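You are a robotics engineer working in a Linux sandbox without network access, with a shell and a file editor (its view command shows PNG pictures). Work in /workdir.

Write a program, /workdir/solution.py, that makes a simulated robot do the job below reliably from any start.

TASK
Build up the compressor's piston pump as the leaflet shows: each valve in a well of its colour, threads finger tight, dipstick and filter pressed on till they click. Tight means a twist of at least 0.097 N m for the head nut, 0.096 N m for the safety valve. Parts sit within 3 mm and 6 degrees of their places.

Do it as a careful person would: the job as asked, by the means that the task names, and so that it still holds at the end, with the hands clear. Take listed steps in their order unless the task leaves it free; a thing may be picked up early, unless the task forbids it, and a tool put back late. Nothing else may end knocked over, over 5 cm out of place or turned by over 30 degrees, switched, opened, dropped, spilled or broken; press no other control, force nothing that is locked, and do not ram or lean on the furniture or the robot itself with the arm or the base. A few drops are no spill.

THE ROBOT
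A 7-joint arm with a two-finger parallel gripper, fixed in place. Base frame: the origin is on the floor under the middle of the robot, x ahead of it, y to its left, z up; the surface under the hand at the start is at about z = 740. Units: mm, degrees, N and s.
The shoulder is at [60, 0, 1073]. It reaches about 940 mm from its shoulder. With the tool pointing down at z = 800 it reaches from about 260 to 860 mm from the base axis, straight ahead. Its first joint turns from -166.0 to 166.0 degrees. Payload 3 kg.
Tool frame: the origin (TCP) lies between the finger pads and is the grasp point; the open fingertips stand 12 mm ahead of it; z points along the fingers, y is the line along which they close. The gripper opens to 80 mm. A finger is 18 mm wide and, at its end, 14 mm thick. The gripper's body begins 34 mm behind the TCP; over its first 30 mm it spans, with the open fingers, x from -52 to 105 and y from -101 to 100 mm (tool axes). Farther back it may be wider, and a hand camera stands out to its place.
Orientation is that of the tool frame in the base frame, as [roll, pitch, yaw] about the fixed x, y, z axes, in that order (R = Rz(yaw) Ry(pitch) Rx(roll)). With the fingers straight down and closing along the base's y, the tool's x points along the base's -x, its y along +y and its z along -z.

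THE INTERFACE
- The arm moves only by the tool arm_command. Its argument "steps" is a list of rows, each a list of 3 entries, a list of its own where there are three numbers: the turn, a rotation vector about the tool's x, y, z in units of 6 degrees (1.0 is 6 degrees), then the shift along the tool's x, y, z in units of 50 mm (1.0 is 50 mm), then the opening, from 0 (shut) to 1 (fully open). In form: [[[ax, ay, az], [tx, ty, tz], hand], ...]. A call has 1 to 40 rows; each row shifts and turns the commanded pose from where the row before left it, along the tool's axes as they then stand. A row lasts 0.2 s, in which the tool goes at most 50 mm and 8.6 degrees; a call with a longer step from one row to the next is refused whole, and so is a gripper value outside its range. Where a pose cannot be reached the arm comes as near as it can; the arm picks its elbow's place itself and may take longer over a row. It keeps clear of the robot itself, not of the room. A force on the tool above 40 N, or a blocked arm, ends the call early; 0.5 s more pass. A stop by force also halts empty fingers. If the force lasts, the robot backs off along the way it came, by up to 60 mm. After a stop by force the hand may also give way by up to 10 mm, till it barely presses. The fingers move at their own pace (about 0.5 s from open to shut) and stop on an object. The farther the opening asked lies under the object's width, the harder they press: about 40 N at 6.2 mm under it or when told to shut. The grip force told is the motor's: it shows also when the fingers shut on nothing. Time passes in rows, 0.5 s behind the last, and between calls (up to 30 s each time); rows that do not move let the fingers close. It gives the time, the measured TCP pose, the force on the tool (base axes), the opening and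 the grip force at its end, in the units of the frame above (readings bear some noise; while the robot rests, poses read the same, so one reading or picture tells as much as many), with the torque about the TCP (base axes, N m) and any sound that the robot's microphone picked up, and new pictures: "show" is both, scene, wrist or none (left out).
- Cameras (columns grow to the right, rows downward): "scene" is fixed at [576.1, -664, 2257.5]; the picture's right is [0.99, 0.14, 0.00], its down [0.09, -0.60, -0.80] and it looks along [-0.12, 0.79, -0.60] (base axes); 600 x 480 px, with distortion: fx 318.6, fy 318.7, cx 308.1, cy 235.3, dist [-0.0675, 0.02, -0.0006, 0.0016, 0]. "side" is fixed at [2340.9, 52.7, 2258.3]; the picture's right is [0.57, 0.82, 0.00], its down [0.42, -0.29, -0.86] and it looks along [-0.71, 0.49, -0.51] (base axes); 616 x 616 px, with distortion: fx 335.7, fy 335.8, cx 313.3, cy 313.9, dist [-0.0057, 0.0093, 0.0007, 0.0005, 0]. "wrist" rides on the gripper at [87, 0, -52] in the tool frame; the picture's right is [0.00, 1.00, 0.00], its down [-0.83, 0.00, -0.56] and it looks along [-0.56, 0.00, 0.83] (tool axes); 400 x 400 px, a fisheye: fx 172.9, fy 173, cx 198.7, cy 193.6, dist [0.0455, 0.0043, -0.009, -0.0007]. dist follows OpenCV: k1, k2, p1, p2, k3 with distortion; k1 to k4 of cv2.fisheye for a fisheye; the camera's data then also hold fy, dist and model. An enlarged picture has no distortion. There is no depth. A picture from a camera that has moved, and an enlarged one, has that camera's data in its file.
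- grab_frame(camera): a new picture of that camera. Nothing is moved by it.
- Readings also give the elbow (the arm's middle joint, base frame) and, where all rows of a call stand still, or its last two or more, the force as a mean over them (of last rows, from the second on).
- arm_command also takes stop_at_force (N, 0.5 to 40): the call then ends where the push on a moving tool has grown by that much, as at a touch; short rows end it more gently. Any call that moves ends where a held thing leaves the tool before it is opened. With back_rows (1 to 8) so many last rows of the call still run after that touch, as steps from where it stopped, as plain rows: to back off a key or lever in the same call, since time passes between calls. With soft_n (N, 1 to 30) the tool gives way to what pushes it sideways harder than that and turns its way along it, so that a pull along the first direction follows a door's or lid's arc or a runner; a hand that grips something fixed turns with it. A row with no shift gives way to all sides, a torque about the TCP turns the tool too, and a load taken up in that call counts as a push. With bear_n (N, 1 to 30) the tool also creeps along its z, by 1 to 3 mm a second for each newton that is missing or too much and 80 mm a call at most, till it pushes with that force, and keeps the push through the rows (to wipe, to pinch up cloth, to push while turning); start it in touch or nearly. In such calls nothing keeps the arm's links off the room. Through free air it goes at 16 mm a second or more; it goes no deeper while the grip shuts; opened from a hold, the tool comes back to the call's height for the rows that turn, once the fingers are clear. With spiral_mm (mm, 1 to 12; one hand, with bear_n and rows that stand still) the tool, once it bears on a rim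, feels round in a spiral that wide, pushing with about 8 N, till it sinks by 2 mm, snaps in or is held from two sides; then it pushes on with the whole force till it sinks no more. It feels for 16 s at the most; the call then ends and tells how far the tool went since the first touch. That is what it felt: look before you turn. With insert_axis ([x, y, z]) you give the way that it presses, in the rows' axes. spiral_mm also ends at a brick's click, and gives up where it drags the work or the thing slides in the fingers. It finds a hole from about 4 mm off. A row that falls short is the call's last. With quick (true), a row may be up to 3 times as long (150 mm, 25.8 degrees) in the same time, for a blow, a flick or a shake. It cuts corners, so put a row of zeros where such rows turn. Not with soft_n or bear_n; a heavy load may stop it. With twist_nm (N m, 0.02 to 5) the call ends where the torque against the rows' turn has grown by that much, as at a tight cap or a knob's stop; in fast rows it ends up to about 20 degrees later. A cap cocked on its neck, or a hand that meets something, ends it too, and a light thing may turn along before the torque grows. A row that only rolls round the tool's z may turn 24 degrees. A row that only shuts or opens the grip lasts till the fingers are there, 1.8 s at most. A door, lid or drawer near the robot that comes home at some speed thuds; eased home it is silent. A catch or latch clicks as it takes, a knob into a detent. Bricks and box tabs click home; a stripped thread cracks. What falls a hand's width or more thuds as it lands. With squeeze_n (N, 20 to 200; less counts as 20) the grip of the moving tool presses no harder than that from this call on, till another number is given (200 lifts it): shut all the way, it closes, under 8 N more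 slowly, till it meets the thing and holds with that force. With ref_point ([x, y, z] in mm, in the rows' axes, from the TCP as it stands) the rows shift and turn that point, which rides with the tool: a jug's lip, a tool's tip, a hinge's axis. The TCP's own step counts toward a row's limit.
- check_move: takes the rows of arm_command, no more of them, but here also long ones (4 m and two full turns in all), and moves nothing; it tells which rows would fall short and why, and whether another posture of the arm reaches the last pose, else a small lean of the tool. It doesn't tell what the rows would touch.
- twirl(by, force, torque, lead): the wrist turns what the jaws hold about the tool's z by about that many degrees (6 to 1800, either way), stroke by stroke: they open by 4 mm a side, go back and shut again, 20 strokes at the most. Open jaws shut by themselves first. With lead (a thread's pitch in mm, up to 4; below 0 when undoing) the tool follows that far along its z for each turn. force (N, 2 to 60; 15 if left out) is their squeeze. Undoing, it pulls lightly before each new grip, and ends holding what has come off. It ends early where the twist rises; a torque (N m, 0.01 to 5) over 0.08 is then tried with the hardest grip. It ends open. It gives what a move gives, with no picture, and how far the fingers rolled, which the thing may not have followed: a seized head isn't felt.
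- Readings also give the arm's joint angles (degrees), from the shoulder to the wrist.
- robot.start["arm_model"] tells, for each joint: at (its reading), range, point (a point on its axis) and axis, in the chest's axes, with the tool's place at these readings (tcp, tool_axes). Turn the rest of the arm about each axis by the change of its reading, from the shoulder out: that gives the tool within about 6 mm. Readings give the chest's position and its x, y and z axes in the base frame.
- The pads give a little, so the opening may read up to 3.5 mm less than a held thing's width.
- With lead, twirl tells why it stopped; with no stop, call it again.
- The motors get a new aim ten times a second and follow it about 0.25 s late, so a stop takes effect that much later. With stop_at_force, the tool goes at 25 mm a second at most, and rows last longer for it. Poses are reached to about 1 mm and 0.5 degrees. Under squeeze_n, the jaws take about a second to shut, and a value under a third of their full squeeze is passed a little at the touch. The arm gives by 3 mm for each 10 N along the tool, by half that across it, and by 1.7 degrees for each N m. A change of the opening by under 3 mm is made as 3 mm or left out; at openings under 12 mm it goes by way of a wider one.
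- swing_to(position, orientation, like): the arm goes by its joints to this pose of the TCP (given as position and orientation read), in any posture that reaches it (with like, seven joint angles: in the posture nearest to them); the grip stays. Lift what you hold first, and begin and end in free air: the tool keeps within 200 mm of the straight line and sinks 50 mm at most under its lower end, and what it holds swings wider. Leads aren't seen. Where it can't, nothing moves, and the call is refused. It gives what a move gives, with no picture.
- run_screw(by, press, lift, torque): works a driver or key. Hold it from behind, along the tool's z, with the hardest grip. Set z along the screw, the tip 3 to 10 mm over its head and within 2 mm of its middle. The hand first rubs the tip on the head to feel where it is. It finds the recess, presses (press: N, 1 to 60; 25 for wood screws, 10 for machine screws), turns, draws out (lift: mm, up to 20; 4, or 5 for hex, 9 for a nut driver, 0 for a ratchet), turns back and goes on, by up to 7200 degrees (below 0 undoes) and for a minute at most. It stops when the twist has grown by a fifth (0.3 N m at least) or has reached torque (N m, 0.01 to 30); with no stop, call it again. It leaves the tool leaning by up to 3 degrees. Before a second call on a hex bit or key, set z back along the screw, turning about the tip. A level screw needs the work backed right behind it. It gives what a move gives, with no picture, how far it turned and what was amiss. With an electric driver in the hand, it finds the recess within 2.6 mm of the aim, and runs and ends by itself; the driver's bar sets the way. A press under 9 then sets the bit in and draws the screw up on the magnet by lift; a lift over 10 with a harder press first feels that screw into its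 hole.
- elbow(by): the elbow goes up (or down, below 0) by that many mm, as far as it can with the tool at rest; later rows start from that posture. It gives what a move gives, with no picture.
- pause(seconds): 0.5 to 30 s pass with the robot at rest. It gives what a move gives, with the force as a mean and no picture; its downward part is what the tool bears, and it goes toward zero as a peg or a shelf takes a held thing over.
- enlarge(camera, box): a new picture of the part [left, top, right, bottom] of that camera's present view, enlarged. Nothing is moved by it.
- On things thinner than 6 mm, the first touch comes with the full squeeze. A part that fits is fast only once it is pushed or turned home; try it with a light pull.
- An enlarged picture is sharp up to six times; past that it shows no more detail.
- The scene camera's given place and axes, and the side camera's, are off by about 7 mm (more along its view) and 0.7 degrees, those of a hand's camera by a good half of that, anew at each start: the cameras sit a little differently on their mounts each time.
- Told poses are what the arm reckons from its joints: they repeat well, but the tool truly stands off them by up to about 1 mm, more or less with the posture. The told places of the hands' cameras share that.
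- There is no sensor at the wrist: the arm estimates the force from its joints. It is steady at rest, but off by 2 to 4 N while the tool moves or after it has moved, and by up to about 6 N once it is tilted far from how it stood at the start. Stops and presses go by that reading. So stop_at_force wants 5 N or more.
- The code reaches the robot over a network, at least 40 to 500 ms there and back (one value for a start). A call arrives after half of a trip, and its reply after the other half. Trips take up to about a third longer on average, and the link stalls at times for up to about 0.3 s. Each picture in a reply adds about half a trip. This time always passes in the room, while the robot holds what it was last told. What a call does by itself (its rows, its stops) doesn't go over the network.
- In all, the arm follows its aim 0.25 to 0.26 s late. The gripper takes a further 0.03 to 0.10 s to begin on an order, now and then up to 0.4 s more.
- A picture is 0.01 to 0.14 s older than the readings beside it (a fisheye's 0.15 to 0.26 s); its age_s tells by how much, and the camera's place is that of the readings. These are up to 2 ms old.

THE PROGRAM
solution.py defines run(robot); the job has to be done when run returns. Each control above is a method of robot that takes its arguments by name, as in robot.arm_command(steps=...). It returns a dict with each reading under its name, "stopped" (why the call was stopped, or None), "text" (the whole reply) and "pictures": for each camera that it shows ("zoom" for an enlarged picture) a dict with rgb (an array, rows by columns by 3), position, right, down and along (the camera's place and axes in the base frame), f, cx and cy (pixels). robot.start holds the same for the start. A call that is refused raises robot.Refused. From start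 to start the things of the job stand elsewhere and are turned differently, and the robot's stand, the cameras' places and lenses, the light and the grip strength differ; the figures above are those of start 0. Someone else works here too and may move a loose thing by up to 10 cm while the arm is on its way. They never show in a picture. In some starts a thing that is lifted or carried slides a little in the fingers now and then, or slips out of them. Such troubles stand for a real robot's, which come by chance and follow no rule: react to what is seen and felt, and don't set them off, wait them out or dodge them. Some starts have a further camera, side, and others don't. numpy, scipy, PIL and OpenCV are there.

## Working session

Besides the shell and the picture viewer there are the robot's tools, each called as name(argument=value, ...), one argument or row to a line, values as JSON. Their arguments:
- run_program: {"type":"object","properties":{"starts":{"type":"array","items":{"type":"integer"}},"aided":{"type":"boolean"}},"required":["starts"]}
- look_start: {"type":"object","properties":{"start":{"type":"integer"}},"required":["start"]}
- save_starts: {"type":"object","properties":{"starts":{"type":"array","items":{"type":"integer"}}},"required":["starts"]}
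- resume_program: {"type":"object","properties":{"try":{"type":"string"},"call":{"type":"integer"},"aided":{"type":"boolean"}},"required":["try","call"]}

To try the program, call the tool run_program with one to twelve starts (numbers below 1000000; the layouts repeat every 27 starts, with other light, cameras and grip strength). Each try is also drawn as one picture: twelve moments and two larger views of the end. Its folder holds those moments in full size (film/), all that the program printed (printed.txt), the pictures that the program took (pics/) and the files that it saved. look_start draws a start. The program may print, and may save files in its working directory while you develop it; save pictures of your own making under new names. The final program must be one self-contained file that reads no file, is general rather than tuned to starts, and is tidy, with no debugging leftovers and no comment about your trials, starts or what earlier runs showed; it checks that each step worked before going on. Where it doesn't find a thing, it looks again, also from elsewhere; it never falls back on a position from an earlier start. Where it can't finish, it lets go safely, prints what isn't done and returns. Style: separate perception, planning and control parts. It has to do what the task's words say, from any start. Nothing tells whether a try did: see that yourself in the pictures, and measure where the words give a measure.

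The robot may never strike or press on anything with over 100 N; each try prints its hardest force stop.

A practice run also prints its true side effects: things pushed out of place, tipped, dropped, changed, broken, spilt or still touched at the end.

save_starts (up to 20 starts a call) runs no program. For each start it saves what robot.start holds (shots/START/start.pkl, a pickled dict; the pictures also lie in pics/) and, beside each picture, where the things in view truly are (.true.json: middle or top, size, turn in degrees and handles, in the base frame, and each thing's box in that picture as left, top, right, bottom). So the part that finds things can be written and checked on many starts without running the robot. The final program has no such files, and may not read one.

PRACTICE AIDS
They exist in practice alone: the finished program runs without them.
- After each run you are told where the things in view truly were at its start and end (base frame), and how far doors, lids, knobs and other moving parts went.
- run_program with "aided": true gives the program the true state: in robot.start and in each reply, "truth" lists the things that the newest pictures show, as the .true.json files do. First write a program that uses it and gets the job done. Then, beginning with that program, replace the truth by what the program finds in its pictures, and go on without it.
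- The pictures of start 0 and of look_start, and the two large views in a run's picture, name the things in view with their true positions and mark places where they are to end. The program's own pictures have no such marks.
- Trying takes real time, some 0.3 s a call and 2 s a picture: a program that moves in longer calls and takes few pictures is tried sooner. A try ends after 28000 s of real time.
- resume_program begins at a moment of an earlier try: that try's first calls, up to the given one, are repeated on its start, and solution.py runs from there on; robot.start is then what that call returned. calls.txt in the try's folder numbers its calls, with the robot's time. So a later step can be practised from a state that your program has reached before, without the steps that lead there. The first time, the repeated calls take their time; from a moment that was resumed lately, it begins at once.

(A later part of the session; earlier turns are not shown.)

View /workdir/runs/052_start218/film.png

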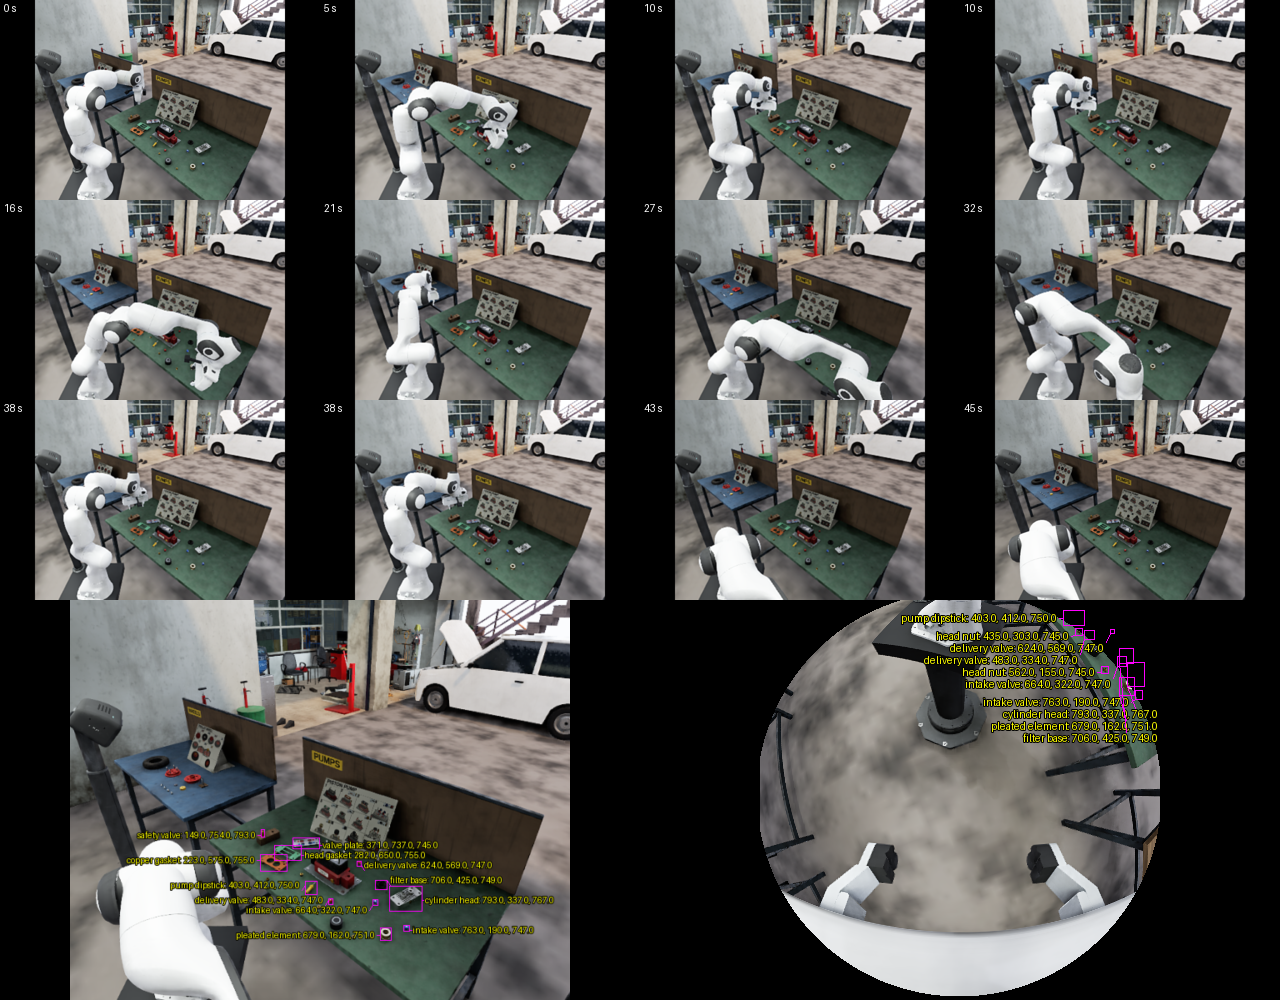

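```bash
cd /workdir && cat src/a_geometry.py src/b_shapes.py src/c_models.py
```

```text
"""Builds up the compressor's piston pump as its leaflet shows.

The hand camera finds the pump and its parts by their colours, and measures them by their edges.
Each part is taken, measured again between the fingers, fitted and checked in its seat. One that
has slipped out or been moved is searched for and taken anew.

Geometry, shapes, models and kinds come first; then perception, planning, control and the job.
Lengths are in mm, angles in degrees and forces in N.
"""
import copy
import functools
import itertools
from dataclasses import dataclass, field

import cv2
import numpy as np
from scipy.ndimage import maximum_filter1d, minimum_filter1d
from scipy.spatial.transform import Rotation

# ======================================================================================
# Geometry
# ======================================================================================

X, Y, Z = np.eye(3)


def turn(vector):
    """The rotation matrix of a rotation vector in degrees."""
    return Rotation.from_rotvec(vector, degrees=True).as_matrix()


def turn_vector(matrix):
    return Rotation.from_matrix(matrix).as_rotvec(degrees=True)


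def unit(vector):
    return vector / np.maximum(np.linalg.norm(vector, axis=-1, keepdims=True), 1e-9)


def heading(angle):
    """The level unit vector at this angle from the base's x."""
    return np.array([np.cos(np.radians(angle)), np.sin(np.radians(angle)), 0.0])


def bearing(vector):
    return np.degrees(np.arctan2(vector[1], vector[0]))


def apart(points, point):
    """Distances on the level."""
    return np.linalg.norm((points - point)[..., :2], axis=-1)


def wrap(angle, period=360.0):
    return (angle + period / 2) % period - period / 2


def swing(start, end):
    """The shortest rotation vector that takes one unit vector to another."""
    normal = np.cross(start, end)
    return unit(normal) * np.degrees(np.arctan2(np.linalg.norm(normal), start @ end))


def fingers_down(azimuth):
    """The tool's axes with the fingers straight down and the hand camera facing that way."""
    return turn(azimuth * Z) @ np.diag([-1.0, 1.0, -1.0])


class Pose:
    """A rigid placement. With @ it places another pose, or points."""

    def __init__(self, position=(0, 0, 0), axes=None):
        self.p = np.array(position, float)
        self.R = np.eye(3) if axes is None else np.array(axes, float)

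    @classmethod
    def level(cls, position, yaw):
        return cls(position, turn(yaw * Z))

    def __matmul__(self, other):
        if isinstance(other, Pose):
            return Pose(self.R @ other.p + self.p, self.R @ other.R)
        return np.asarray(other, float) @ self.R.T + self.p

    def inverse(self):
        return Pose(-self.R.T @ self.p, self.R.T)

    def shifted(self, offset):
        """This pose moved along the axes that it is given in."""
        return Pose(self.p + offset, self.R)

    def nudged(self, step):
        """This pose moved along its own axes (step[:3]) and turned about them (step[3:])."""
        return self @ Pose(step[:3], turn(step[3:]))

    def angle_to(self, other):
        return np.linalg.norm(turn_vector(self.R.T @ other.R))

    @property
    def yaw(self):
        return bearing(self.R[:, 0])

    @property
    def tilt(self):
        return np.degrees(np.arccos(np.clip(self.R[2, 2], -1, 1)))


# ======================================================================================
# Shapes: the room that things take and the edges that they show
# ======================================================================================

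BRIGHT, DARK, EITHER = 1, -1, 0  # how the inside of an edge looks against its outside


def passage(start, ray, limits):
    """At which share of their length rays enter and leave the room between each limit and its negative."""
    ray = np.where(np.abs(ray) < 1e-9, 1e-9, ray)
    one, other = (-limits - start) / ray, (limits - start) / ray
    return np.maximum(np.minimum(one, other).max(1), 0), np.minimum(np.maximum(one, other).min(1), 1)


class Solid:
    """A box, or the upright cylinder that fills it."""

    def __init__(self, low, high, is_round=False):
        low, high = np.minimum(low, high).astype(float), np.maximum(low, high).astype(float)
        self.middle, self.half, self.is_round = (low + high) / 2, (high - low) / 2, is_round

    def hides(self, points, eye):
        """Tells for each point whether this solid stands between it and the eye."""
        half = np.maximum(self.half - 0.35, 0.05)
        start, ray = points - self.middle, eye - points
        enter, leave = passage(start, ray, half)
        if self.is_round:
            square = (ray[:, :2] ** 2).sum(1) + 1e-12
            nearest = -(ray[:, :2] * start[:, :2]).sum(1) / square
            miss = ((start[:, :2] + nearest[:, None] * ray[:, :2]) ** 2).sum(1)
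            chord = np.sqrt(np.maximum(half[0] ** 2 - miss, 0) / square)
            enter, leave = np.maximum(enter, nearest - chord), np.minimum(leave, nearest + chord)
        return enter < leave

    def distance(self, points):
        """How far each point lies outside (above 0) or inside (below 0)."""
        offset = points - self.middle
        gap = np.abs(offset) - self.half
        if self.is_round:
            gap = np.c_[np.hypot(offset[:, 0], offset[:, 1]) - self.half[0], gap[:, 2]]
        return np.linalg.norm(np.maximum(gap, 0), axis=1) + np.minimum(gap.max(1), 0)

    def skin(self, spacing):
        """Points all over the surface."""
        counts = np.maximum(np.ceil(2 * self.half / spacing), 1).astype(int) + 1
        points = np.stack(np.meshgrid(*[np.linspace(-1, 1, n) for n in counts]), -1).reshape(-1, 3)
        points = points[np.abs(points).max(1) == 1]
        if self.is_round:
            points[:, :2] = unit(points[:, :2]) * np.abs(points[:, :2]).max(1, keepdims=True)
        return self.middle + points * self.half


class Hexagon(Solid):
    """An upright hexagonal prism with bevelled ends."""

    def __init__(self, width, bottom, top, bevel):
        super().__init__((-width / 2, -width / 2, bottom), (width / 2, width / 2, top), is_round=True)
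        flats = np.array([heading(angle) for angle in range(30, 360, 60)])
        self.normals = unit(np.vstack([Z, flats[:3], flats + Z])).T
        self.limits = np.repeat([self.half[2], width / 2, (width / 2 + self.half[2] - bevel) / 2 ** 0.5], [1, 3, 6])
        self.edges = np.vstack([hexagon(width - 2 * bevel, bottom), hexagon(width, bottom + bevel),
                                hexagon(width - 2 * bevel, top), hexagon(width, top - bevel),
                                ridges(width, bottom + 1, top - 1)])

    def hides(self, points, eye):
        return np.less(*passage((points - self.middle) @ self.normals, (eye - points) @ self.normals,
                                self.limits - 0.02))

    def distance(self, points):
        return (np.abs((points - self.middle) @ self.normals) - self.limits).max(1)


def block(length, width, bottom, top, x=0.0, y=0.0):
    return Solid((x - length / 2, y - width / 2, bottom), (x + length / 2, y + width / 2, top))


def post(radius, bottom, top, x=0.0, y=0.0):
    return Solid((x - radius, y - radius, bottom), (x + radius, y + radius, top), is_round=True)


def segment(start, end, look=EITHER, spacing=2.0):
    """Samples of a straight edge: rows of point, direction and look. Its inside is to the left."""
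    start, end = np.array(start, float), np.array(end, float)
    count = max(3, int(np.linalg.norm(end - start) / spacing))
    along = (np.arange(count)[:, None] + 0.5) / count
    return np.c_[start + along * (end - start), np.tile([*unit(end - start), look], (count, 1))]


def ring(radius, z, look=EITHER, x=0.0, y=0.0):
    """Samples of a level circle."""
    angles = np.linspace(0, 2 * np.pi, int(16 + 2.5 * radius), endpoint=False)
    cos, sin, one = np.cos(angles), np.sin(angles), np.ones_like(angles)
    return np.c_[x + radius * cos, y + radius * sin, z * one, -sin, cos, 0 * one, look * one]


def polygon(corners, z, look=EITHER, cut=0.0, spacing=2.0):
    """Samples of a level polygon's sides, less a cut at each corner."""
    corners = np.c_[corners, np.full(len(corners), z)]
    return np.vstack([segment(a + cut * unit(b - a), b - cut * unit(b - a), look, spacing)
                      for a, b in zip(corners, np.roll(corners, -1, 0))])


def rectangle(length, width, z, look=EITHER, cut=0.5, x=0.0, y=0.0):
    corners = np.array([(1, 1), (-1, 1), (-1, -1), (1, -1)]) * (length / 2, width / 2) + (x, y)
    return polygon(corners, z, look, cut, spacing=2.5)


def hexagon(across_flats, z, look=EITHER):
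    corners = [heading(a)[:2] * across_flats / np.sqrt(3) for a in range(0, 360, 60)]
    return polygon(corners, z, look, cut=0.6, spacing=0.8)


def ridges(across_flats, bottom, top):
    """Samples of the six upright edges of a hexagon."""
    corners = [heading(angle) * across_flats / np.sqrt(3) for angle in range(0, 360, 60)]
    return np.vstack([segment(c + bottom * Z, c + top * Z, spacing=1.5) for c in corners])


class Shape:
    """Solids, the edges on them, and the posts among them whose flanks show as edges too."""

    def __init__(self, solids, edges=(), flanks=()):
        self.solids, self.flanks = list(solids), list(flanks)
        self.edges = np.vstack([np.zeros((0, 7)), *edges])
        self.low = np.min([solid.middle - solid.half for solid in self.solids], axis=0)
        self.high = np.max([solid.middle + solid.half for solid in self.solids], axis=0)
        self.radius = np.linalg.norm(np.maximum(-self.low, self.high))

    def edges_from(self, eye):
        edges = [self.edges]
        for flank in self.flanks:
            toward = (eye - flank.middle) * (1, 1, 0)
            angle = np.degrees(np.arccos(min(1.0, flank.half[0] / np.linalg.norm(toward))))
            for side in (1, -1):
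                middle = flank.middle + flank.half[0] * heading(bearing(toward) + side * angle)
                reach = side * (flank.half[2] - 0.5) * Z
                edges.append(segment(middle - reach, middle + reach, spacing=1.0))
        return np.vstack(edges)

    def skin(self, spacing):
        return np.vstack([solid.skin(spacing) for solid in self.solids])


@dataclass(eq=False)
class Body:
    """A shape at a place."""
    shape: Shape
    pose: Pose

    def hides(self, points, eye):
        local = self.pose.inverse()
        points, eye = local @ points, local @ eye
        return np.any([solid.hides(points, eye) for solid in self.shape.solids], axis=0)

    def distance(self, points):
        points = self.pose.inverse() @ points
        return np.min([solid.distance(points) for solid in self.shape.solids], axis=0)

    def room(self, points, enough):
        """The least distance to any of these points, counted no farther than is enough."""
        local = self.pose.inverse() @ points
        near = np.all((local > self.shape.low - enough) & (local < self.shape.high + enough), axis=1)
        return min(enough, self.distance(points[near]).min()) if near.any() else enough

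    def corners(self):
        return self.pose @ self.shape.skin(np.inf)

    @property
    def middle(self):
        return self.pose @ ((self.shape.low + self.shape.high) / 2)

    @property
    def bottom(self):
        """The height of the lowest point."""
        up = self.pose.R[2]
        return self.pose.p[2] + min(
            up @ solid.middle - abs(up[2]) * solid.half[2]
            - np.linalg.norm(up[:2] * solid.half[:2], 2 if solid.is_round else 1)
            for solid in self.shape.solids)


# ======================================================================================
# Models: the hand, the pump and its parts
# ======================================================================================

SHOULDER = np.array([60.0, 0.0, 1073.0])
FINGERTIP = 12.0  # how far the fingertips stand ahead of the TCP
FULL_OPENING = 80.0
PALM = [Solid((-13, -97, -34), (13, 97, -37)), Solid((-17, -101, -37), (17, 101, -44)),
        Solid((-20, -102, -44), (20, 102, -64)),
        Solid((-25, -100, -64), (25, 100, -90)), Solid((-31, -98, -90), (31, 104, -116)),
        Solid((-52, -17, -45), (-20, 17, -84)), Solid((-38, -88, -116), (38, 100, -150)),
        post(46, -230, -116)]
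LENS = np.array([87.0, 0.0, -52.0])
CAMERA = [Body(Shape([block(25, 26, -12.5, 12.5)]), Pose((92.5, 0, -68), turn(-34 * Y))),
          Body(Shape([block(60, 10, -5, 5)]), Pose((54, 0, -85), turn(-20 * Y)))]
# In the wrist's frame z is the axis of the sixth joint, and x points along the forearm.
WRIST_SKIN = np.vstack([post(50, -46, 128).skin(8), Solid((0, -35, 55), (170, 35, 122)).skin(10),
                        post(56, 120, 330).skin(12)[:, ::-1]])


def hand_shape(opening):
    """The hand in the tool's frame. Its edges are those of the dark pads on the light fingers."""
    solids, edges = [], []
    for side in (1, -1):
        def across(y):
            return side * (opening / 2 + y)
        solids += [Solid((-9, across(0), -6), (9, across(14), FINGERTIP)),
                   Solid((-10, across(8.5), -15), (10, across(20), -6)),
                   Solid((-10.5, across(12), -34), (10.5, across(26), -15))]
        for start, end, look in (((8.75, across(9.37), -5), (8.75, across(9.37), 9), DARK),
                                 ((-6.7, across(8.2), -6), (5.7, across(8.2), -6), DARK),
                                 ((8.75, across(8.4), -6), (8.75, across(2), -6), EITHER),
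                                 ((-8.8, across(1), -6), (-8.8, across(7.4), -6), EITHER),
                                 ((8.75, across(13), 9.05), (8.75, across(1), 9.05), EITHER)):
            edges.append(segment(*(start, end)[::side], look, spacing=0.8))
    return Shape(solids + PALM, edges)


@functools.lru_cache
def hand_skin(opening):
    """Points all over the hand and its camera, in the tool's frame."""
    return np.vstack([solid.skin(7 if solid in PALM else 3) for solid in hand_shape(opening).solids]
                     + [body.pose @ body.shape.skin(4) for body in CAMERA])


# The pump's frame: the origin is the middle of the deck, x points at the dipstick's hole.
# A part's frame has the pump's axes when it is fitted, and its origin in its underside.
DECK_HEIGHT = 112.0
SHELF = -47.0  # the top of the crankcase
STUDS = [(56.0, -19.0), (-51.0, 19.0), (-56.0, -19.0), (51.0, 19.0)]
STUD_TOP = 48.8
OIL_HOLE = (97.3, 0.0, -56.7)
WELLS = [(x, y) for y in (12.5, -12.5) for x in (20.0, -20.0)]
BOSS, SPIGOT = 24.0, -17.0


def slab(height, edges, solids=()):
    """One of the layers that go over the four studs."""
    holes = [ring(4.3, height, DARK, x, y) for x, y in STUDS]
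    if height > 5:
        edges = [*edges, rectangle(132.2, 56.3, 0, cut=9), *[ring(4.3, 0, EITHER, x, y) for x, y in STUDS]]
    return Shape([block(132, 56, 0, height), *solids],
                 [rectangle(132.2, 56.3, height, cut=9), *holes, *edges])


def turned(posts, edges, solids=()):
    """A part made of posts, given as radius, bottom and top, one upon the other."""
    posts = [post(*sizes) for sizes in posts]
    return Shape([*posts, *solids], edges, flanks=posts)


PUMP = Shape(
    [block(132, 56, -8, -0.7), block(138, 66, SHELF, -8), block(150, 87.5, -105.5, SHELF),
     block(245, 125, -DECK_HEIGHT, -105.5), block(38, 46, -105.5, OIL_HOLE[2], x=94),
     block(34, 60, -105.5, -56, x=-92), block(34, 44, -105.5, -42, x=-92),
     block(21, 10, -105.5, -73, 45, -44),
     *[post(8, -105.5, -100, x, y) for x in (-108, 108) for y in (-49, 49)],
     *[post(4, 0, STUD_TOP - 1.3, x, y) for x, y in STUDS]],
    [rectangle(132.2, 56.3, -0.7, cut=10), ring(5.9, OIL_HOLE[2], DARK, x=OIL_HOLE[0]),
     *[ring(17.9, -0.7, DARK, x) for x in (-20, 20)],
     *[ring(2.7, STUD_TOP, EITHER, x, y) for x, y in STUDS]])
COPPER_GASKET = slab(1.5, [ring(17.7, 1.5, EITHER, x) for x in (-20, 20)])
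HEAD_GASKET = slab(1.5, [rectangle(67.5, 22.3, 1.5, EITHER, 2, y=y) for y in (-12.7, 12.7)])
VALVE_PLATE = slab(10, [*[ring(11, 10, DARK, x, y) for x, y in WELLS],
                        *[rectangle(9.8, 11.8, 10, EITHER, 1, 1.9 * x, y) for x, y in WELLS]])
HEAD = slab(26, [ring(9.8, 39.2, EITHER, BOSS), ring(5.15, 39.2, DARK, BOSS),
                 ring(4.25, 54.2, DARK, SPIGOT), ring(5.7, 54.2, EITHER, SPIGOT)],
            [post(10, 26, 39.2, BOSS), post(12, 26, 41.5, SPIGOT), post(7, 41.5, 53.5, SPIGOT)])
VALVE = turned([(10, 0, 5.8), (8.5, 5.8, 13.5)],
               [ring(9.15, 0), ring(10, 0.3), ring(10, 5.8), ring(8.5, 5.8), ring(8.5, 13.5), ring(2.65, 15.05)])
NUT_BODY = Hexagon(13, 0, 10, 0.47)
NUT_OUTSIDE = Shape([NUT_BODY], [NUT_BODY.edges])
NUT = Shape([NUT_BODY], [NUT_BODY.edges, ring(4.3, 10), ring(5, 0)])  # its underside is countersunk
SAFETY_VALVE = turned([(6.45, 22, 37.8), (3.4, 37.8, 43.5)],
                      [hexagon(17, 10), hexagon(17, 21.8), ridges(17, 11, 21), ring(6.45, 37.8),
                       ring(3.3, 44)], [post(5, 0, 10), post(8.5, 10, 21.8)])
DIPSTICK = turned([(1.85, -35, -11), (5.15, -7.5, 0), (10, 0, 4.1), (7, 4.1, 38)],
                  [ring(1, -35.8), ring(3, -10.8), ring(10, 0), ring(10, 4.1), ring(7, 38), ring(5.1, 40)])
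FILTER_BASE = Shape([post(25, 0, 4.3), post(21.9, 4.3, 10.8), post(9.9, 4.3, 16.8), post(9, 16.8, 17.8)],
                    [ring(25, 0), ring(25, 4.35), ring(22, 11.1),
                     ring(9, 17.85, BRIGHT), ring(7.3, 17.85, DARK), ring(7.2, 0)])
ELEMENT = turned([(18, 0, 22)], [ring(18, 0), ring(18, 22, BRIGHT), ring(10.65, 22, DARK), ring(10.65, 0)])
COVER = turned([(24.95, 0, 23.7)],
               [ring(24.95, 0), ring(23, 0), ring(24.95, 23.7), ring(24, 26.7),
                ring(16, 28.35, BRIGHT), ring(11.9, 28.35, DARK)],
               [post(23.8, 23.7, 26.7), post(15.8, 26.7, 28.2)])
BLOCK = Shape([block(48, 116, 0, 40, y=30)], [rectangle(47, 115, z, cut=4, y=30) for z in (0, 40)])
UNSEEN = Shape([post(2, -60, 1)])  # something that a fingertip has met
GASKET_REST = Shape([block(14, 96, -14, -0.5, x) for x in (-43, 43)])
LEAFLET = Shape([*[Solid((-218, low / 2 - 5, low), (218, 200, high))
                   for low, high in itertools.pairwise([0, 7, 14, 22, 32, *range(44, 265, 22)])],
                 block(1500, 20, 0, 450, y=200)])  # with the bench's backboard behind it
```

```bash
cd /workdir && cat src/c_q_kinds.py src/d_perception.py
```

```text
# ======================================================================================
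# Kinds: the colours by which things are told from the bench and from each other
# ======================================================================================

# A paint's tone is how much pinker, warmer and brighter than the bench it looks, in logarithms.
PAINTS = {"shade": (0.0, 0.07, -0.5), "mint": (-0.09, -0.08, 0.7), "copper": (0.16, 0.58, 0.4),
          "wood": (0.19, 0.3, 0.1), "brass": (0.0, 0.55, 0.25), "yellow": (-0.2, 0.7, 0.5),
          "straw": (0.0, 0.3, 0.5), "blue": (0.28, -0.4, 0.2), "red": (0.63, 0.45, 0.08),
          "light": (0.21, 0.03, 0.95), "grey": (0.21, 0.03, 0.35), "dusky": (0.21, 0.02, -0.1),
          "dark": (0.21, 0.04, -1.0), "bore": (0.03, 0.4, -0.9)}
ROUND = 0.0  # the period of a thing that is the same after any turn


def dots(xs, ys, z):
    return np.array([(x, y, z) for x in xs for y in ys], float)


def circle(radius, z):
    return np.array([radius * heading(angle) + z * Z for angle in range(0, 360, 30)])


class Look:
    """How a thing looks in one posture, in a level frame on what bears it.

    Its coats are paints, each with the points that have it; the first tells most. The points
    around it show the bench. It looks the same after a turn by period.
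    """

    def __init__(self, resting, period, coats, around):
        self.resting, self.period, self.around = resting, period, around
        self.points = np.vstack([points for _, points in coats])
        self.paints = [paint for paint, points in coats for _ in points]
        self.size = np.ptp(self.points[:, :2], axis=0).max()


def look_from_above(shape, coats, resting, period):
    """The look of a shape with these coats: a paint all over, and then paints within solids."""
    body = Body(shape, resting)
    corners = resting @ shape.skin(3)
    low, high = corners.min(0), corners.max(0)
    spacing, gap = min(10, np.sqrt(np.prod((high - low)[:2]) / 90)), 3 + min(high[2] - low[2], 30) / 3
    counts = np.ceil((np.maximum(-low, high)[:2] + gap) / spacing) + 1
    points = dots(*[np.arange(-count, count + 1) * spacing for count in counts], high[2] + 1)
    for _ in range(40):
        points[:, 2] = np.maximum(points[:, 2] - body.distance(points), low[2] - 5)
    hit = body.distance(points) < 0.2
    apart = np.linalg.norm(points[:, None, :2] - corners[:, :2], axis=2).min(1)
    around = points[~hit & (apart > gap) & (apart < gap + spacing)] * (1, 1, 0) + min(high[2] / 2, 15) * Z
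    for azimuth in range(0, 360, 90):
        hit &= ~body.hides(points, 1000 * Z + 350 * heading(azimuth))
    paints = np.where(hit, coats[0], None)
    for paint, solid in coats[1:]:
        paints[hit & (solid.distance(resting.inverse() @ points) < 0.3)] = paint

    def inmost_first(has_it):
        depths = np.linalg.norm(points[has_it, None, :2] - points[~has_it, :2], axis=2).min(1)
        return points[has_it][np.argsort(-depths)]
    order = sorted(dict.fromkeys(paints[hit]), key=lambda paint: -np.sum(paints == paint)
                   * np.linalg.norm(np.multiply(PAINTS[paint], (2, 1, 0.2))) ** 2)
    return Look(resting, period, [(paint, inmost_first(paints == paint)) for paint in order], around)


@dataclass(eq=False)
class Kind:
    """A sort of thing. It has its first look at the start, and any of them after a fall."""
    name: str
    shape: Shape
    looks: list
    count: int = 1
    period: float = 360.0  # it is the same after this turn about its axis
    lies: bool = False  # it cannot be stood on the bench


def painted(name, shape, coats, tilts=(0,), count=1, period=ROUND, first=(), lies=False):
    """A kind whose looks follow from its coats, one for each tilt at which it comes to rest."""
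    looks = list(first)
    for tilt in tilts:
        axes = turn(tilt * (X if period == 360 else Y)) @ turn(30 * Z if period == 60 else 0 * Z)
        skin = Pose(axes=axes) @ shape.skin(3)
        resting = Pose(-np.r_[(skin.min(0) + skin.max(0))[:2] / 2, skin[:, 2].min()], axes)
        looks.append(look_from_above(shape, coats, resting, 360 if tilt % 180 else period))
    return Kind(name, shape, looks, count, period, lies)


def gasket_kind(name, shape, paint, openings):
    coats = [paint, *STUD_HOLES, *[("shade", opening) for opening in openings]]
    on_its_rest = look_from_above(shape, coats, Pose(14 * Z), 360)
    return painted(name, shape, coats, period=360, first=[on_its_rest])


def leaflet_look(side):
    """One lower corner of the leaflet."""
    along, rise = side * np.arange(204, 0, -25), np.array([(0, 0.53 * z, z) for z in (10, 30, 50)])
    return Look(Pose(), 360, [("grey", dots(along, [3], 6)), ("grey", rise + side * 205 * X)],
                np.vstack([dots(along, [-9], 0), *[rise + side * x * X for x in (222, 232, 242)]]))


STUD_HOLES = [("shade", post(4, -1, 27, x, y)) for x, y in STUDS]
PUMP_KIND = Kind("pump", PUMP, [look_from_above(PUMP, [
    "grey", ("dark", block(140, 68, -47, -7)), ("red", block(224, 90, -100, -47.5)),
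    ("dark", block(34, 62, -100, -40, x=-92)), ("dark", post(5.9, -60, -50, OIL_HOLE[0])),
    ("light", block(134, 58, -2, 50))], Pose(DECK_HEIGHT * Z), 360)])
LEAFLET_KIND = Kind("leaflet", LEAFLET, [leaflet_look(1), leaflet_look(-1)])
BLOCK_LOOK = look_from_above(BLOCK, ["wood"], Pose(), 360)
COPPER_KIND = gasket_kind("copper gasket", COPPER_GASKET, "copper", [post(17.7, -1, 3, x) for x in (-20, 20)])
MINT_KIND = gasket_kind("head gasket", HEAD_GASKET, "mint", [block(67, 22, -1, 3, y=y) for y in (-12.7, 12.7)])
GASKET_KINDS = [COPPER_KIND, MINT_KIND]
PLATE_KIND = painted("valve plate", VALVE_PLATE, [
    "light", *STUD_HOLES, *[("blue" if y > 0 else "red", mark) for x, y in WELLS
                            for mark in (post(11, 4, 11, x, y), block(10, 12, 9, 11, 1.9 * x, y))]],
    (0, 180), period=360)
HEAD_KIND = painted("cylinder head", HEAD, [
    "light", *STUD_HOLES, ("bore", post(5, 30, 60, BOSS)), ("bore", post(4, 30, 60, SPIGOT))],
    (0, 90, -90, 127, -127), period=360)
VALVE_KINDS = {colour: painted(f"{colour} valve", VALVE, [
    "light", (colour, post(9, 6.3, 14)), ("light", post(2.5, 13, 14))], (0, 101, 180), count=2)
    for colour in ("blue", "red")}
NUT_KIND = painted("head nut", NUT, ["brass", ("bore", post(3.6, -1, 11))], (0, 90, 180), count=4, period=60)
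SAFETY_KIND = painted("safety valve", SAFETY_VALVE, ["brass", ("red", post(4, 38.4, 45))], (0, 90), period=60, first=[
    Look(Pose(31 * Z), ROUND, [("brass", np.outer(range(66, 44, -2), Z)), ("brass", circle(6, 50)),
                               ("red", circle(1.5, 74)), ("wood", circle(18, 40))], circle(55, 30))], lies=True)
DIPSTICK_KIND = painted("dipstick", DIPSTICK, ["yellow", ("light", post(3, -40, -11.5))], (95, 0), lies=True)
BASE_KIND = painted("filter base", FILTER_BASE, ["dark"], (0, 180))
ELEMENT_KIND = painted("filter element", ELEMENT, [
    "light", ("straw", post(19, 2, 20)), ("bore", post(10.3, -1, 23))], (0, 90))
COVER_KIND = painted("filter cover", COVER, [
    "dark", ("dusky", post(26, 26, 29)), ("light", post(16, 27, 29)), ("dusky", post(11.8, 27, 29))],
    (0, 90, 180))
BENCH_KINDS = [LEAFLET_KIND, COPPER_KIND, MINT_KIND, PLATE_KIND, HEAD_KIND, SAFETY_KIND, COVER_KIND,
               BASE_KIND, ELEMENT_KIND, DIPSTICK_KIND, *VALVE_KINDS.values(), NUT_KIND]


# ======================================================================================
# Perception
# ======================================================================================

class Picture:
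    """An undistorted picture from the hand camera, with the hand as it stood then."""

    def __init__(self, data, tool, mount, opening):
        self.rgb = data["rgb"]
        self.focal, self.centre = data["f"], np.array([data["cx"], data["cy"]])
        self.tool, self.camera = tool, tool @ mount
        self.hand = Body(hand_shape(opening), tool)
        self.smooth = cv2.GaussianBlur(self.rgb.astype(np.float32), (0, 0), 0.7)

    def pixels(self, points):
        """Where points that are given in the camera's frame show."""
        return self.focal * points[..., :2] / np.maximum(points[..., 2:], 1.0) + self.centre

    def project(self, points):
        return self.pixels(self.camera.inverse() @ points)

    def contains(self, pixels, margin=3):
        size = np.array(self.rgb.shape[1::-1])
        return np.all((pixels > margin) & (pixels < size - 1 - margin), axis=-1)

    def shows(self, points, bodies=()):
        """Tells for each point whether it is in view, past the hand and these bodies."""
        seen = self.contains(self.project(points))
        is_hand = any(body.shape is self.hand.shape for body in bodies)
        for body in bodies if is_hand else (self.hand, *bodies):
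            seen &= ~body.hides(points, self.camera.p)
        return seen

    def on_level(self, pixels, z):
        """The points at this height that show at these pixels."""
        rays = np.c_[(pixels - self.centre) / self.focal, np.ones(len(pixels))] @ self.camera.R.T
        return self.camera.p + rays * (z - self.camera.p[2]) / np.minimum(rays[:, 2:], -1e-3)


def sample(image, pixels):
    """An image's values at a table of pixels."""
    pixels = pixels.astype(np.float32)
    return cv2.remap(image, pixels[..., 0], pixels[..., 1], cv2.INTER_LINEAR,
                     borderMode=cv2.BORDER_REPLICATE)


class Sight:
    """The edges of one body that one picture should show, and where it does show them.

    The edges are kept in a frame that moves with the body; placements are that frame's.
    """

    def __init__(self, picture, body, others=(), frame=None):
        self.picture = picture
        edges = body.shape.edges_from(body.pose.inverse() @ picture.camera.p)
        edges = edges[picture.shows(body.pose @ edges[:, :3], [body, *others])]
        inner = Pose() if frame is None else frame.inverse() @ body.pose
        self.edges = np.c_[inner @ edges[:, :3], edges[:, 3:6] @ inner.R.T, edges[:, 6]]
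        self.found = np.zeros(len(edges), bool)
        self.spots = self.normals = np.zeros((len(edges), 2))
        self.reach = 0.0

    def trace(self, placement):
        """The edges' pixels and inward normals, for a body so placed in the camera's frame."""
        pixels = self.picture.pixels(placement @ self.edges[:, :3])
        ahead = self.picture.pixels(placement @ (self.edges[:, :3] + 0.1 * self.edges[:, 3:6]))
        return pixels, unit(ahead - pixels)[:, ::-1] * (1, -1)

    def scores(self, placement, steps, slack):
        """How well the edges match, to within a slack in mm, after each of these nudges."""
        turns = placement.R @ turn(steps[:, 3:])
        edges = self.edges[::1 + len(self.edges) // 150]
        points = np.einsum("hij,nj->hni", turns, edges[:, :3]) + (placement @ steps[:, None, :3])
        pixels = self.picture.pixels(points)
        ahead = self.picture.pixels(points + np.einsum("hij,nj->hni", turns, edges[:, 3:6]))
        width = max(1.5, slack * self.picture.focal / np.median(points[..., 2]))
        across = width * unit(ahead - pixels)[..., ::-1] * (1, -1)
        step = (sample(self.picture.smooth, pixels + across)
                - sample(self.picture.smooth, pixels - across))
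        strength = np.sqrt((step ** 2).mean(2)) * (step.sum(2) * edges[:, 6] >= 0)
        return (strength ** 2 / (strength ** 2 + 15 ** 2) * self.picture.contains(pixels)).mean(1)

    def search(self, placement, reach):
        """Looks across each edge, this many mm each way, for a step in colour."""
        pixels, self.normals = self.trace(placement)
        depth = np.median((placement @ self.edges[:, :3])[:, 2])
        self.reach = float(np.clip(reach * self.picture.focal / depth, 2.5, 30))
        offsets = np.arange(-self.reach, self.reach + 0.1, 0.5)
        lines = pixels[:, None] + offsets[:, None] * self.normals[:, None]
        beside = self.normals[:, None, ::-1] * (1, -1)
        profiles = np.mean([sample(self.picture.smooth, lines + k * beside) for k in (-1, 0, 1)], 0)
        steps, offsets = profiles[:, 2:] - profiles[:, :-2], offsets[1:-1]
        strength = np.sqrt((steps ** 2).mean(2)) * (steps.sum(2) * self.edges[:, 6:] >= 0)
        before, here, after = strength[:, :-2], strength[:, 1:-1], strength[:, 2:]
        peaks = here * ((here >= before) & (here >= after))
        best = np.argmax(np.sqrt(peaks) * np.exp(-(offsets[1:-1] / self.reach) ** 2), axis=1)
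        before, here, after, peak = (a[np.arange(len(best)), best]
                                     for a in (before, here, after, peaks))
        fine = np.clip((before - after) / np.minimum(before - 2 * here + after, -1e-6), -2, 2) / 4
        self.spots = pixels + (offsets[best + 1] + fine)[:, None] * self.normals
        self.found = (peak > 2.5) & self.picture.contains(self.spots)

    def errors(self, placement):
        """How many pixels each edge lies off the step that was found for it."""
        pixels = self.picture.pixels(placement @ self.edges[:, :3])
        return ((pixels - self.spots) * self.normals).sum(1)[self.found]


def fit_edges(sights, placements, spread, reaches):
    """Finds the numbers for which placements(numbers) lays each sight's edges on its picture.

    The numbers are expected within about the spread of zero; a spread of zero fixes one.
    Returns them, and for each sight the share of its edges that then agree with the picture.
    """
    spread = np.array(spread, float)
    free, numbers = np.flatnonzero(spread), np.zeros(len(spread))
    used = [i for i, sight in enumerate(sights) if len(sight.edges) > 5]
    if not used:
        return numbers, np.zeros(len(sights))

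    def errors(values):
        placed = placements(values)
        return np.concatenate([sights[i].errors(placed[i]) for i in used])

    for reach in reaches:
        placed = placements(numbers)
        for i in used:
            sights[i].search(placed[i], reach)
        scale = np.concatenate([np.full(sights[i].found.sum(), max(0.6, sights[i].reach / 5))
                                for i in used])
        now = errors(numbers)
        slopes = np.array([errors(numbers + 0.01 * step) - now
                           for step in np.eye(len(spread))[free]]).T / 0.01
        change, prior = np.zeros(len(free)), 1 / spread[free] ** 2
        for _ in range(6):
            weighted = slopes.T / (1 + ((now + slopes @ change) / scale) ** 2) / (4 * scale) ** 2
            change = -np.linalg.solve(weighted @ slopes + np.diag(prior),
                                      weighted @ now + prior * numbers[free])
        numbers[free] += change
    agreement = np.zeros(len(sights))
    for i in used:
        off = np.abs(sights[i].errors(placements(numbers)[i]))
        agreement[i] = (off < max(1.0, sights[i].reach / 3)).sum() / len(sights[i].edges)
    return numbers, agreement


def refine(body, pictures, spread, others=(), frame=None):
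    """Moves a body a little, along and about a frame's axes or its own, to match the pictures.

    Returns its pose and the share of its edges that agree.
    """
    frame = frame or body.pose
    inner = frame.inverse() @ body.pose
    for reaches in ((3, 2, 1.2), (0.8, 0.5)):
        sights = [Sight(picture, Body(body.shape, frame @ inner), others, frame)
                  for picture in pictures]
        views = [picture.camera.inverse() @ frame for picture in pictures]
        step, agreement = fit_edges(sights, lambda s: [view.nudged(s) for view in views],
                                    spread, reaches)
        frame = frame.nudged(step)
    return frame @ inner, np.average(agreement, weights=[len(s.edges) + 1e-9 for s in sights])


def locate(body, pictures, spread, others=(), frame=None, slack=1.2):
    """Like refine, for a body that may be anywhere within the spread."""
    frame = frame or body.pose
    sights = [Sight(picture, body, others, frame) for picture in pictures]
    sights = [sight for sight in sights if len(sight.edges) > 5]
    if not sights:
        return body.pose, 0.0
    steps = np.random.default_rng(0).uniform(-1, 1, (3000, 6)) * spread
    steps[0], steps[1:500] = 0, steps[1:500] / 3
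    scores = sum(sight.scores(sight.picture.camera.inverse() @ frame, steps, slack)
                 for sight in sights)
    fits = []
    for _ in range(4):
        step = steps[np.argmax(scores)]
        scores[np.all(np.abs(steps - step) <= np.array(spread) / 4, axis=1)] = 0
        moved = frame.nudged(step)
        guess = Body(body.shape, moved @ frame.inverse() @ body.pose)
        fits.append(refine(guess, pictures, spread, others, moved))
    return max(fits, key=lambda fit: fit[1])


def rough_mount(picture):
    """Where the hand camera sits, to about a millimetre, from a picture of the fingers."""
    hand, agreement = locate(picture.hand, [picture], (9, 9, 24, 0, 0, 0), frame=picture.camera)
    return hand.inverse() @ picture.camera, agreement


def calibrate(mount, pump, finger_pictures, pump_pictures):
    """Finds how the hand camera truly sits, and the pump's pose, from pictures of both."""
    for reaches in ((3, 2, 2), (2, 1.2, 0.7, 0.5, 0.5)):
        for picture in finger_pictures + pump_pictures:
            picture.camera = picture.tool @ mount
        sights = [Sight(picture, Body(PUMP, pump)) for picture in pump_pictures]
        sights += [Sight(picture, picture.hand) for picture in finger_pictures]

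        def placements(numbers):
            camera, placed = mount.nudged(numbers[:6]), pump.nudged(numbers[6:12])
            sags = numbers[12:].reshape(-1, 3)
            return ([(picture.tool.shifted(sag) @ camera).inverse() @ placed
                     for picture, sag in zip(pump_pictures, sags)]
                    + [camera.inverse()] * len(finger_pictures))

        spread = [6, 6, 6, 1, 1, 1, 8, 8, 8, 0, 0, 4] + [0.3] * 3 * len(pump_pictures)
        numbers, agreement = fit_edges(sights, placements, spread, reaches)
        mount, pump = mount.nudged(numbers[:6]), pump.nudged(numbers[6:12])
    return mount, pump, agreement
```

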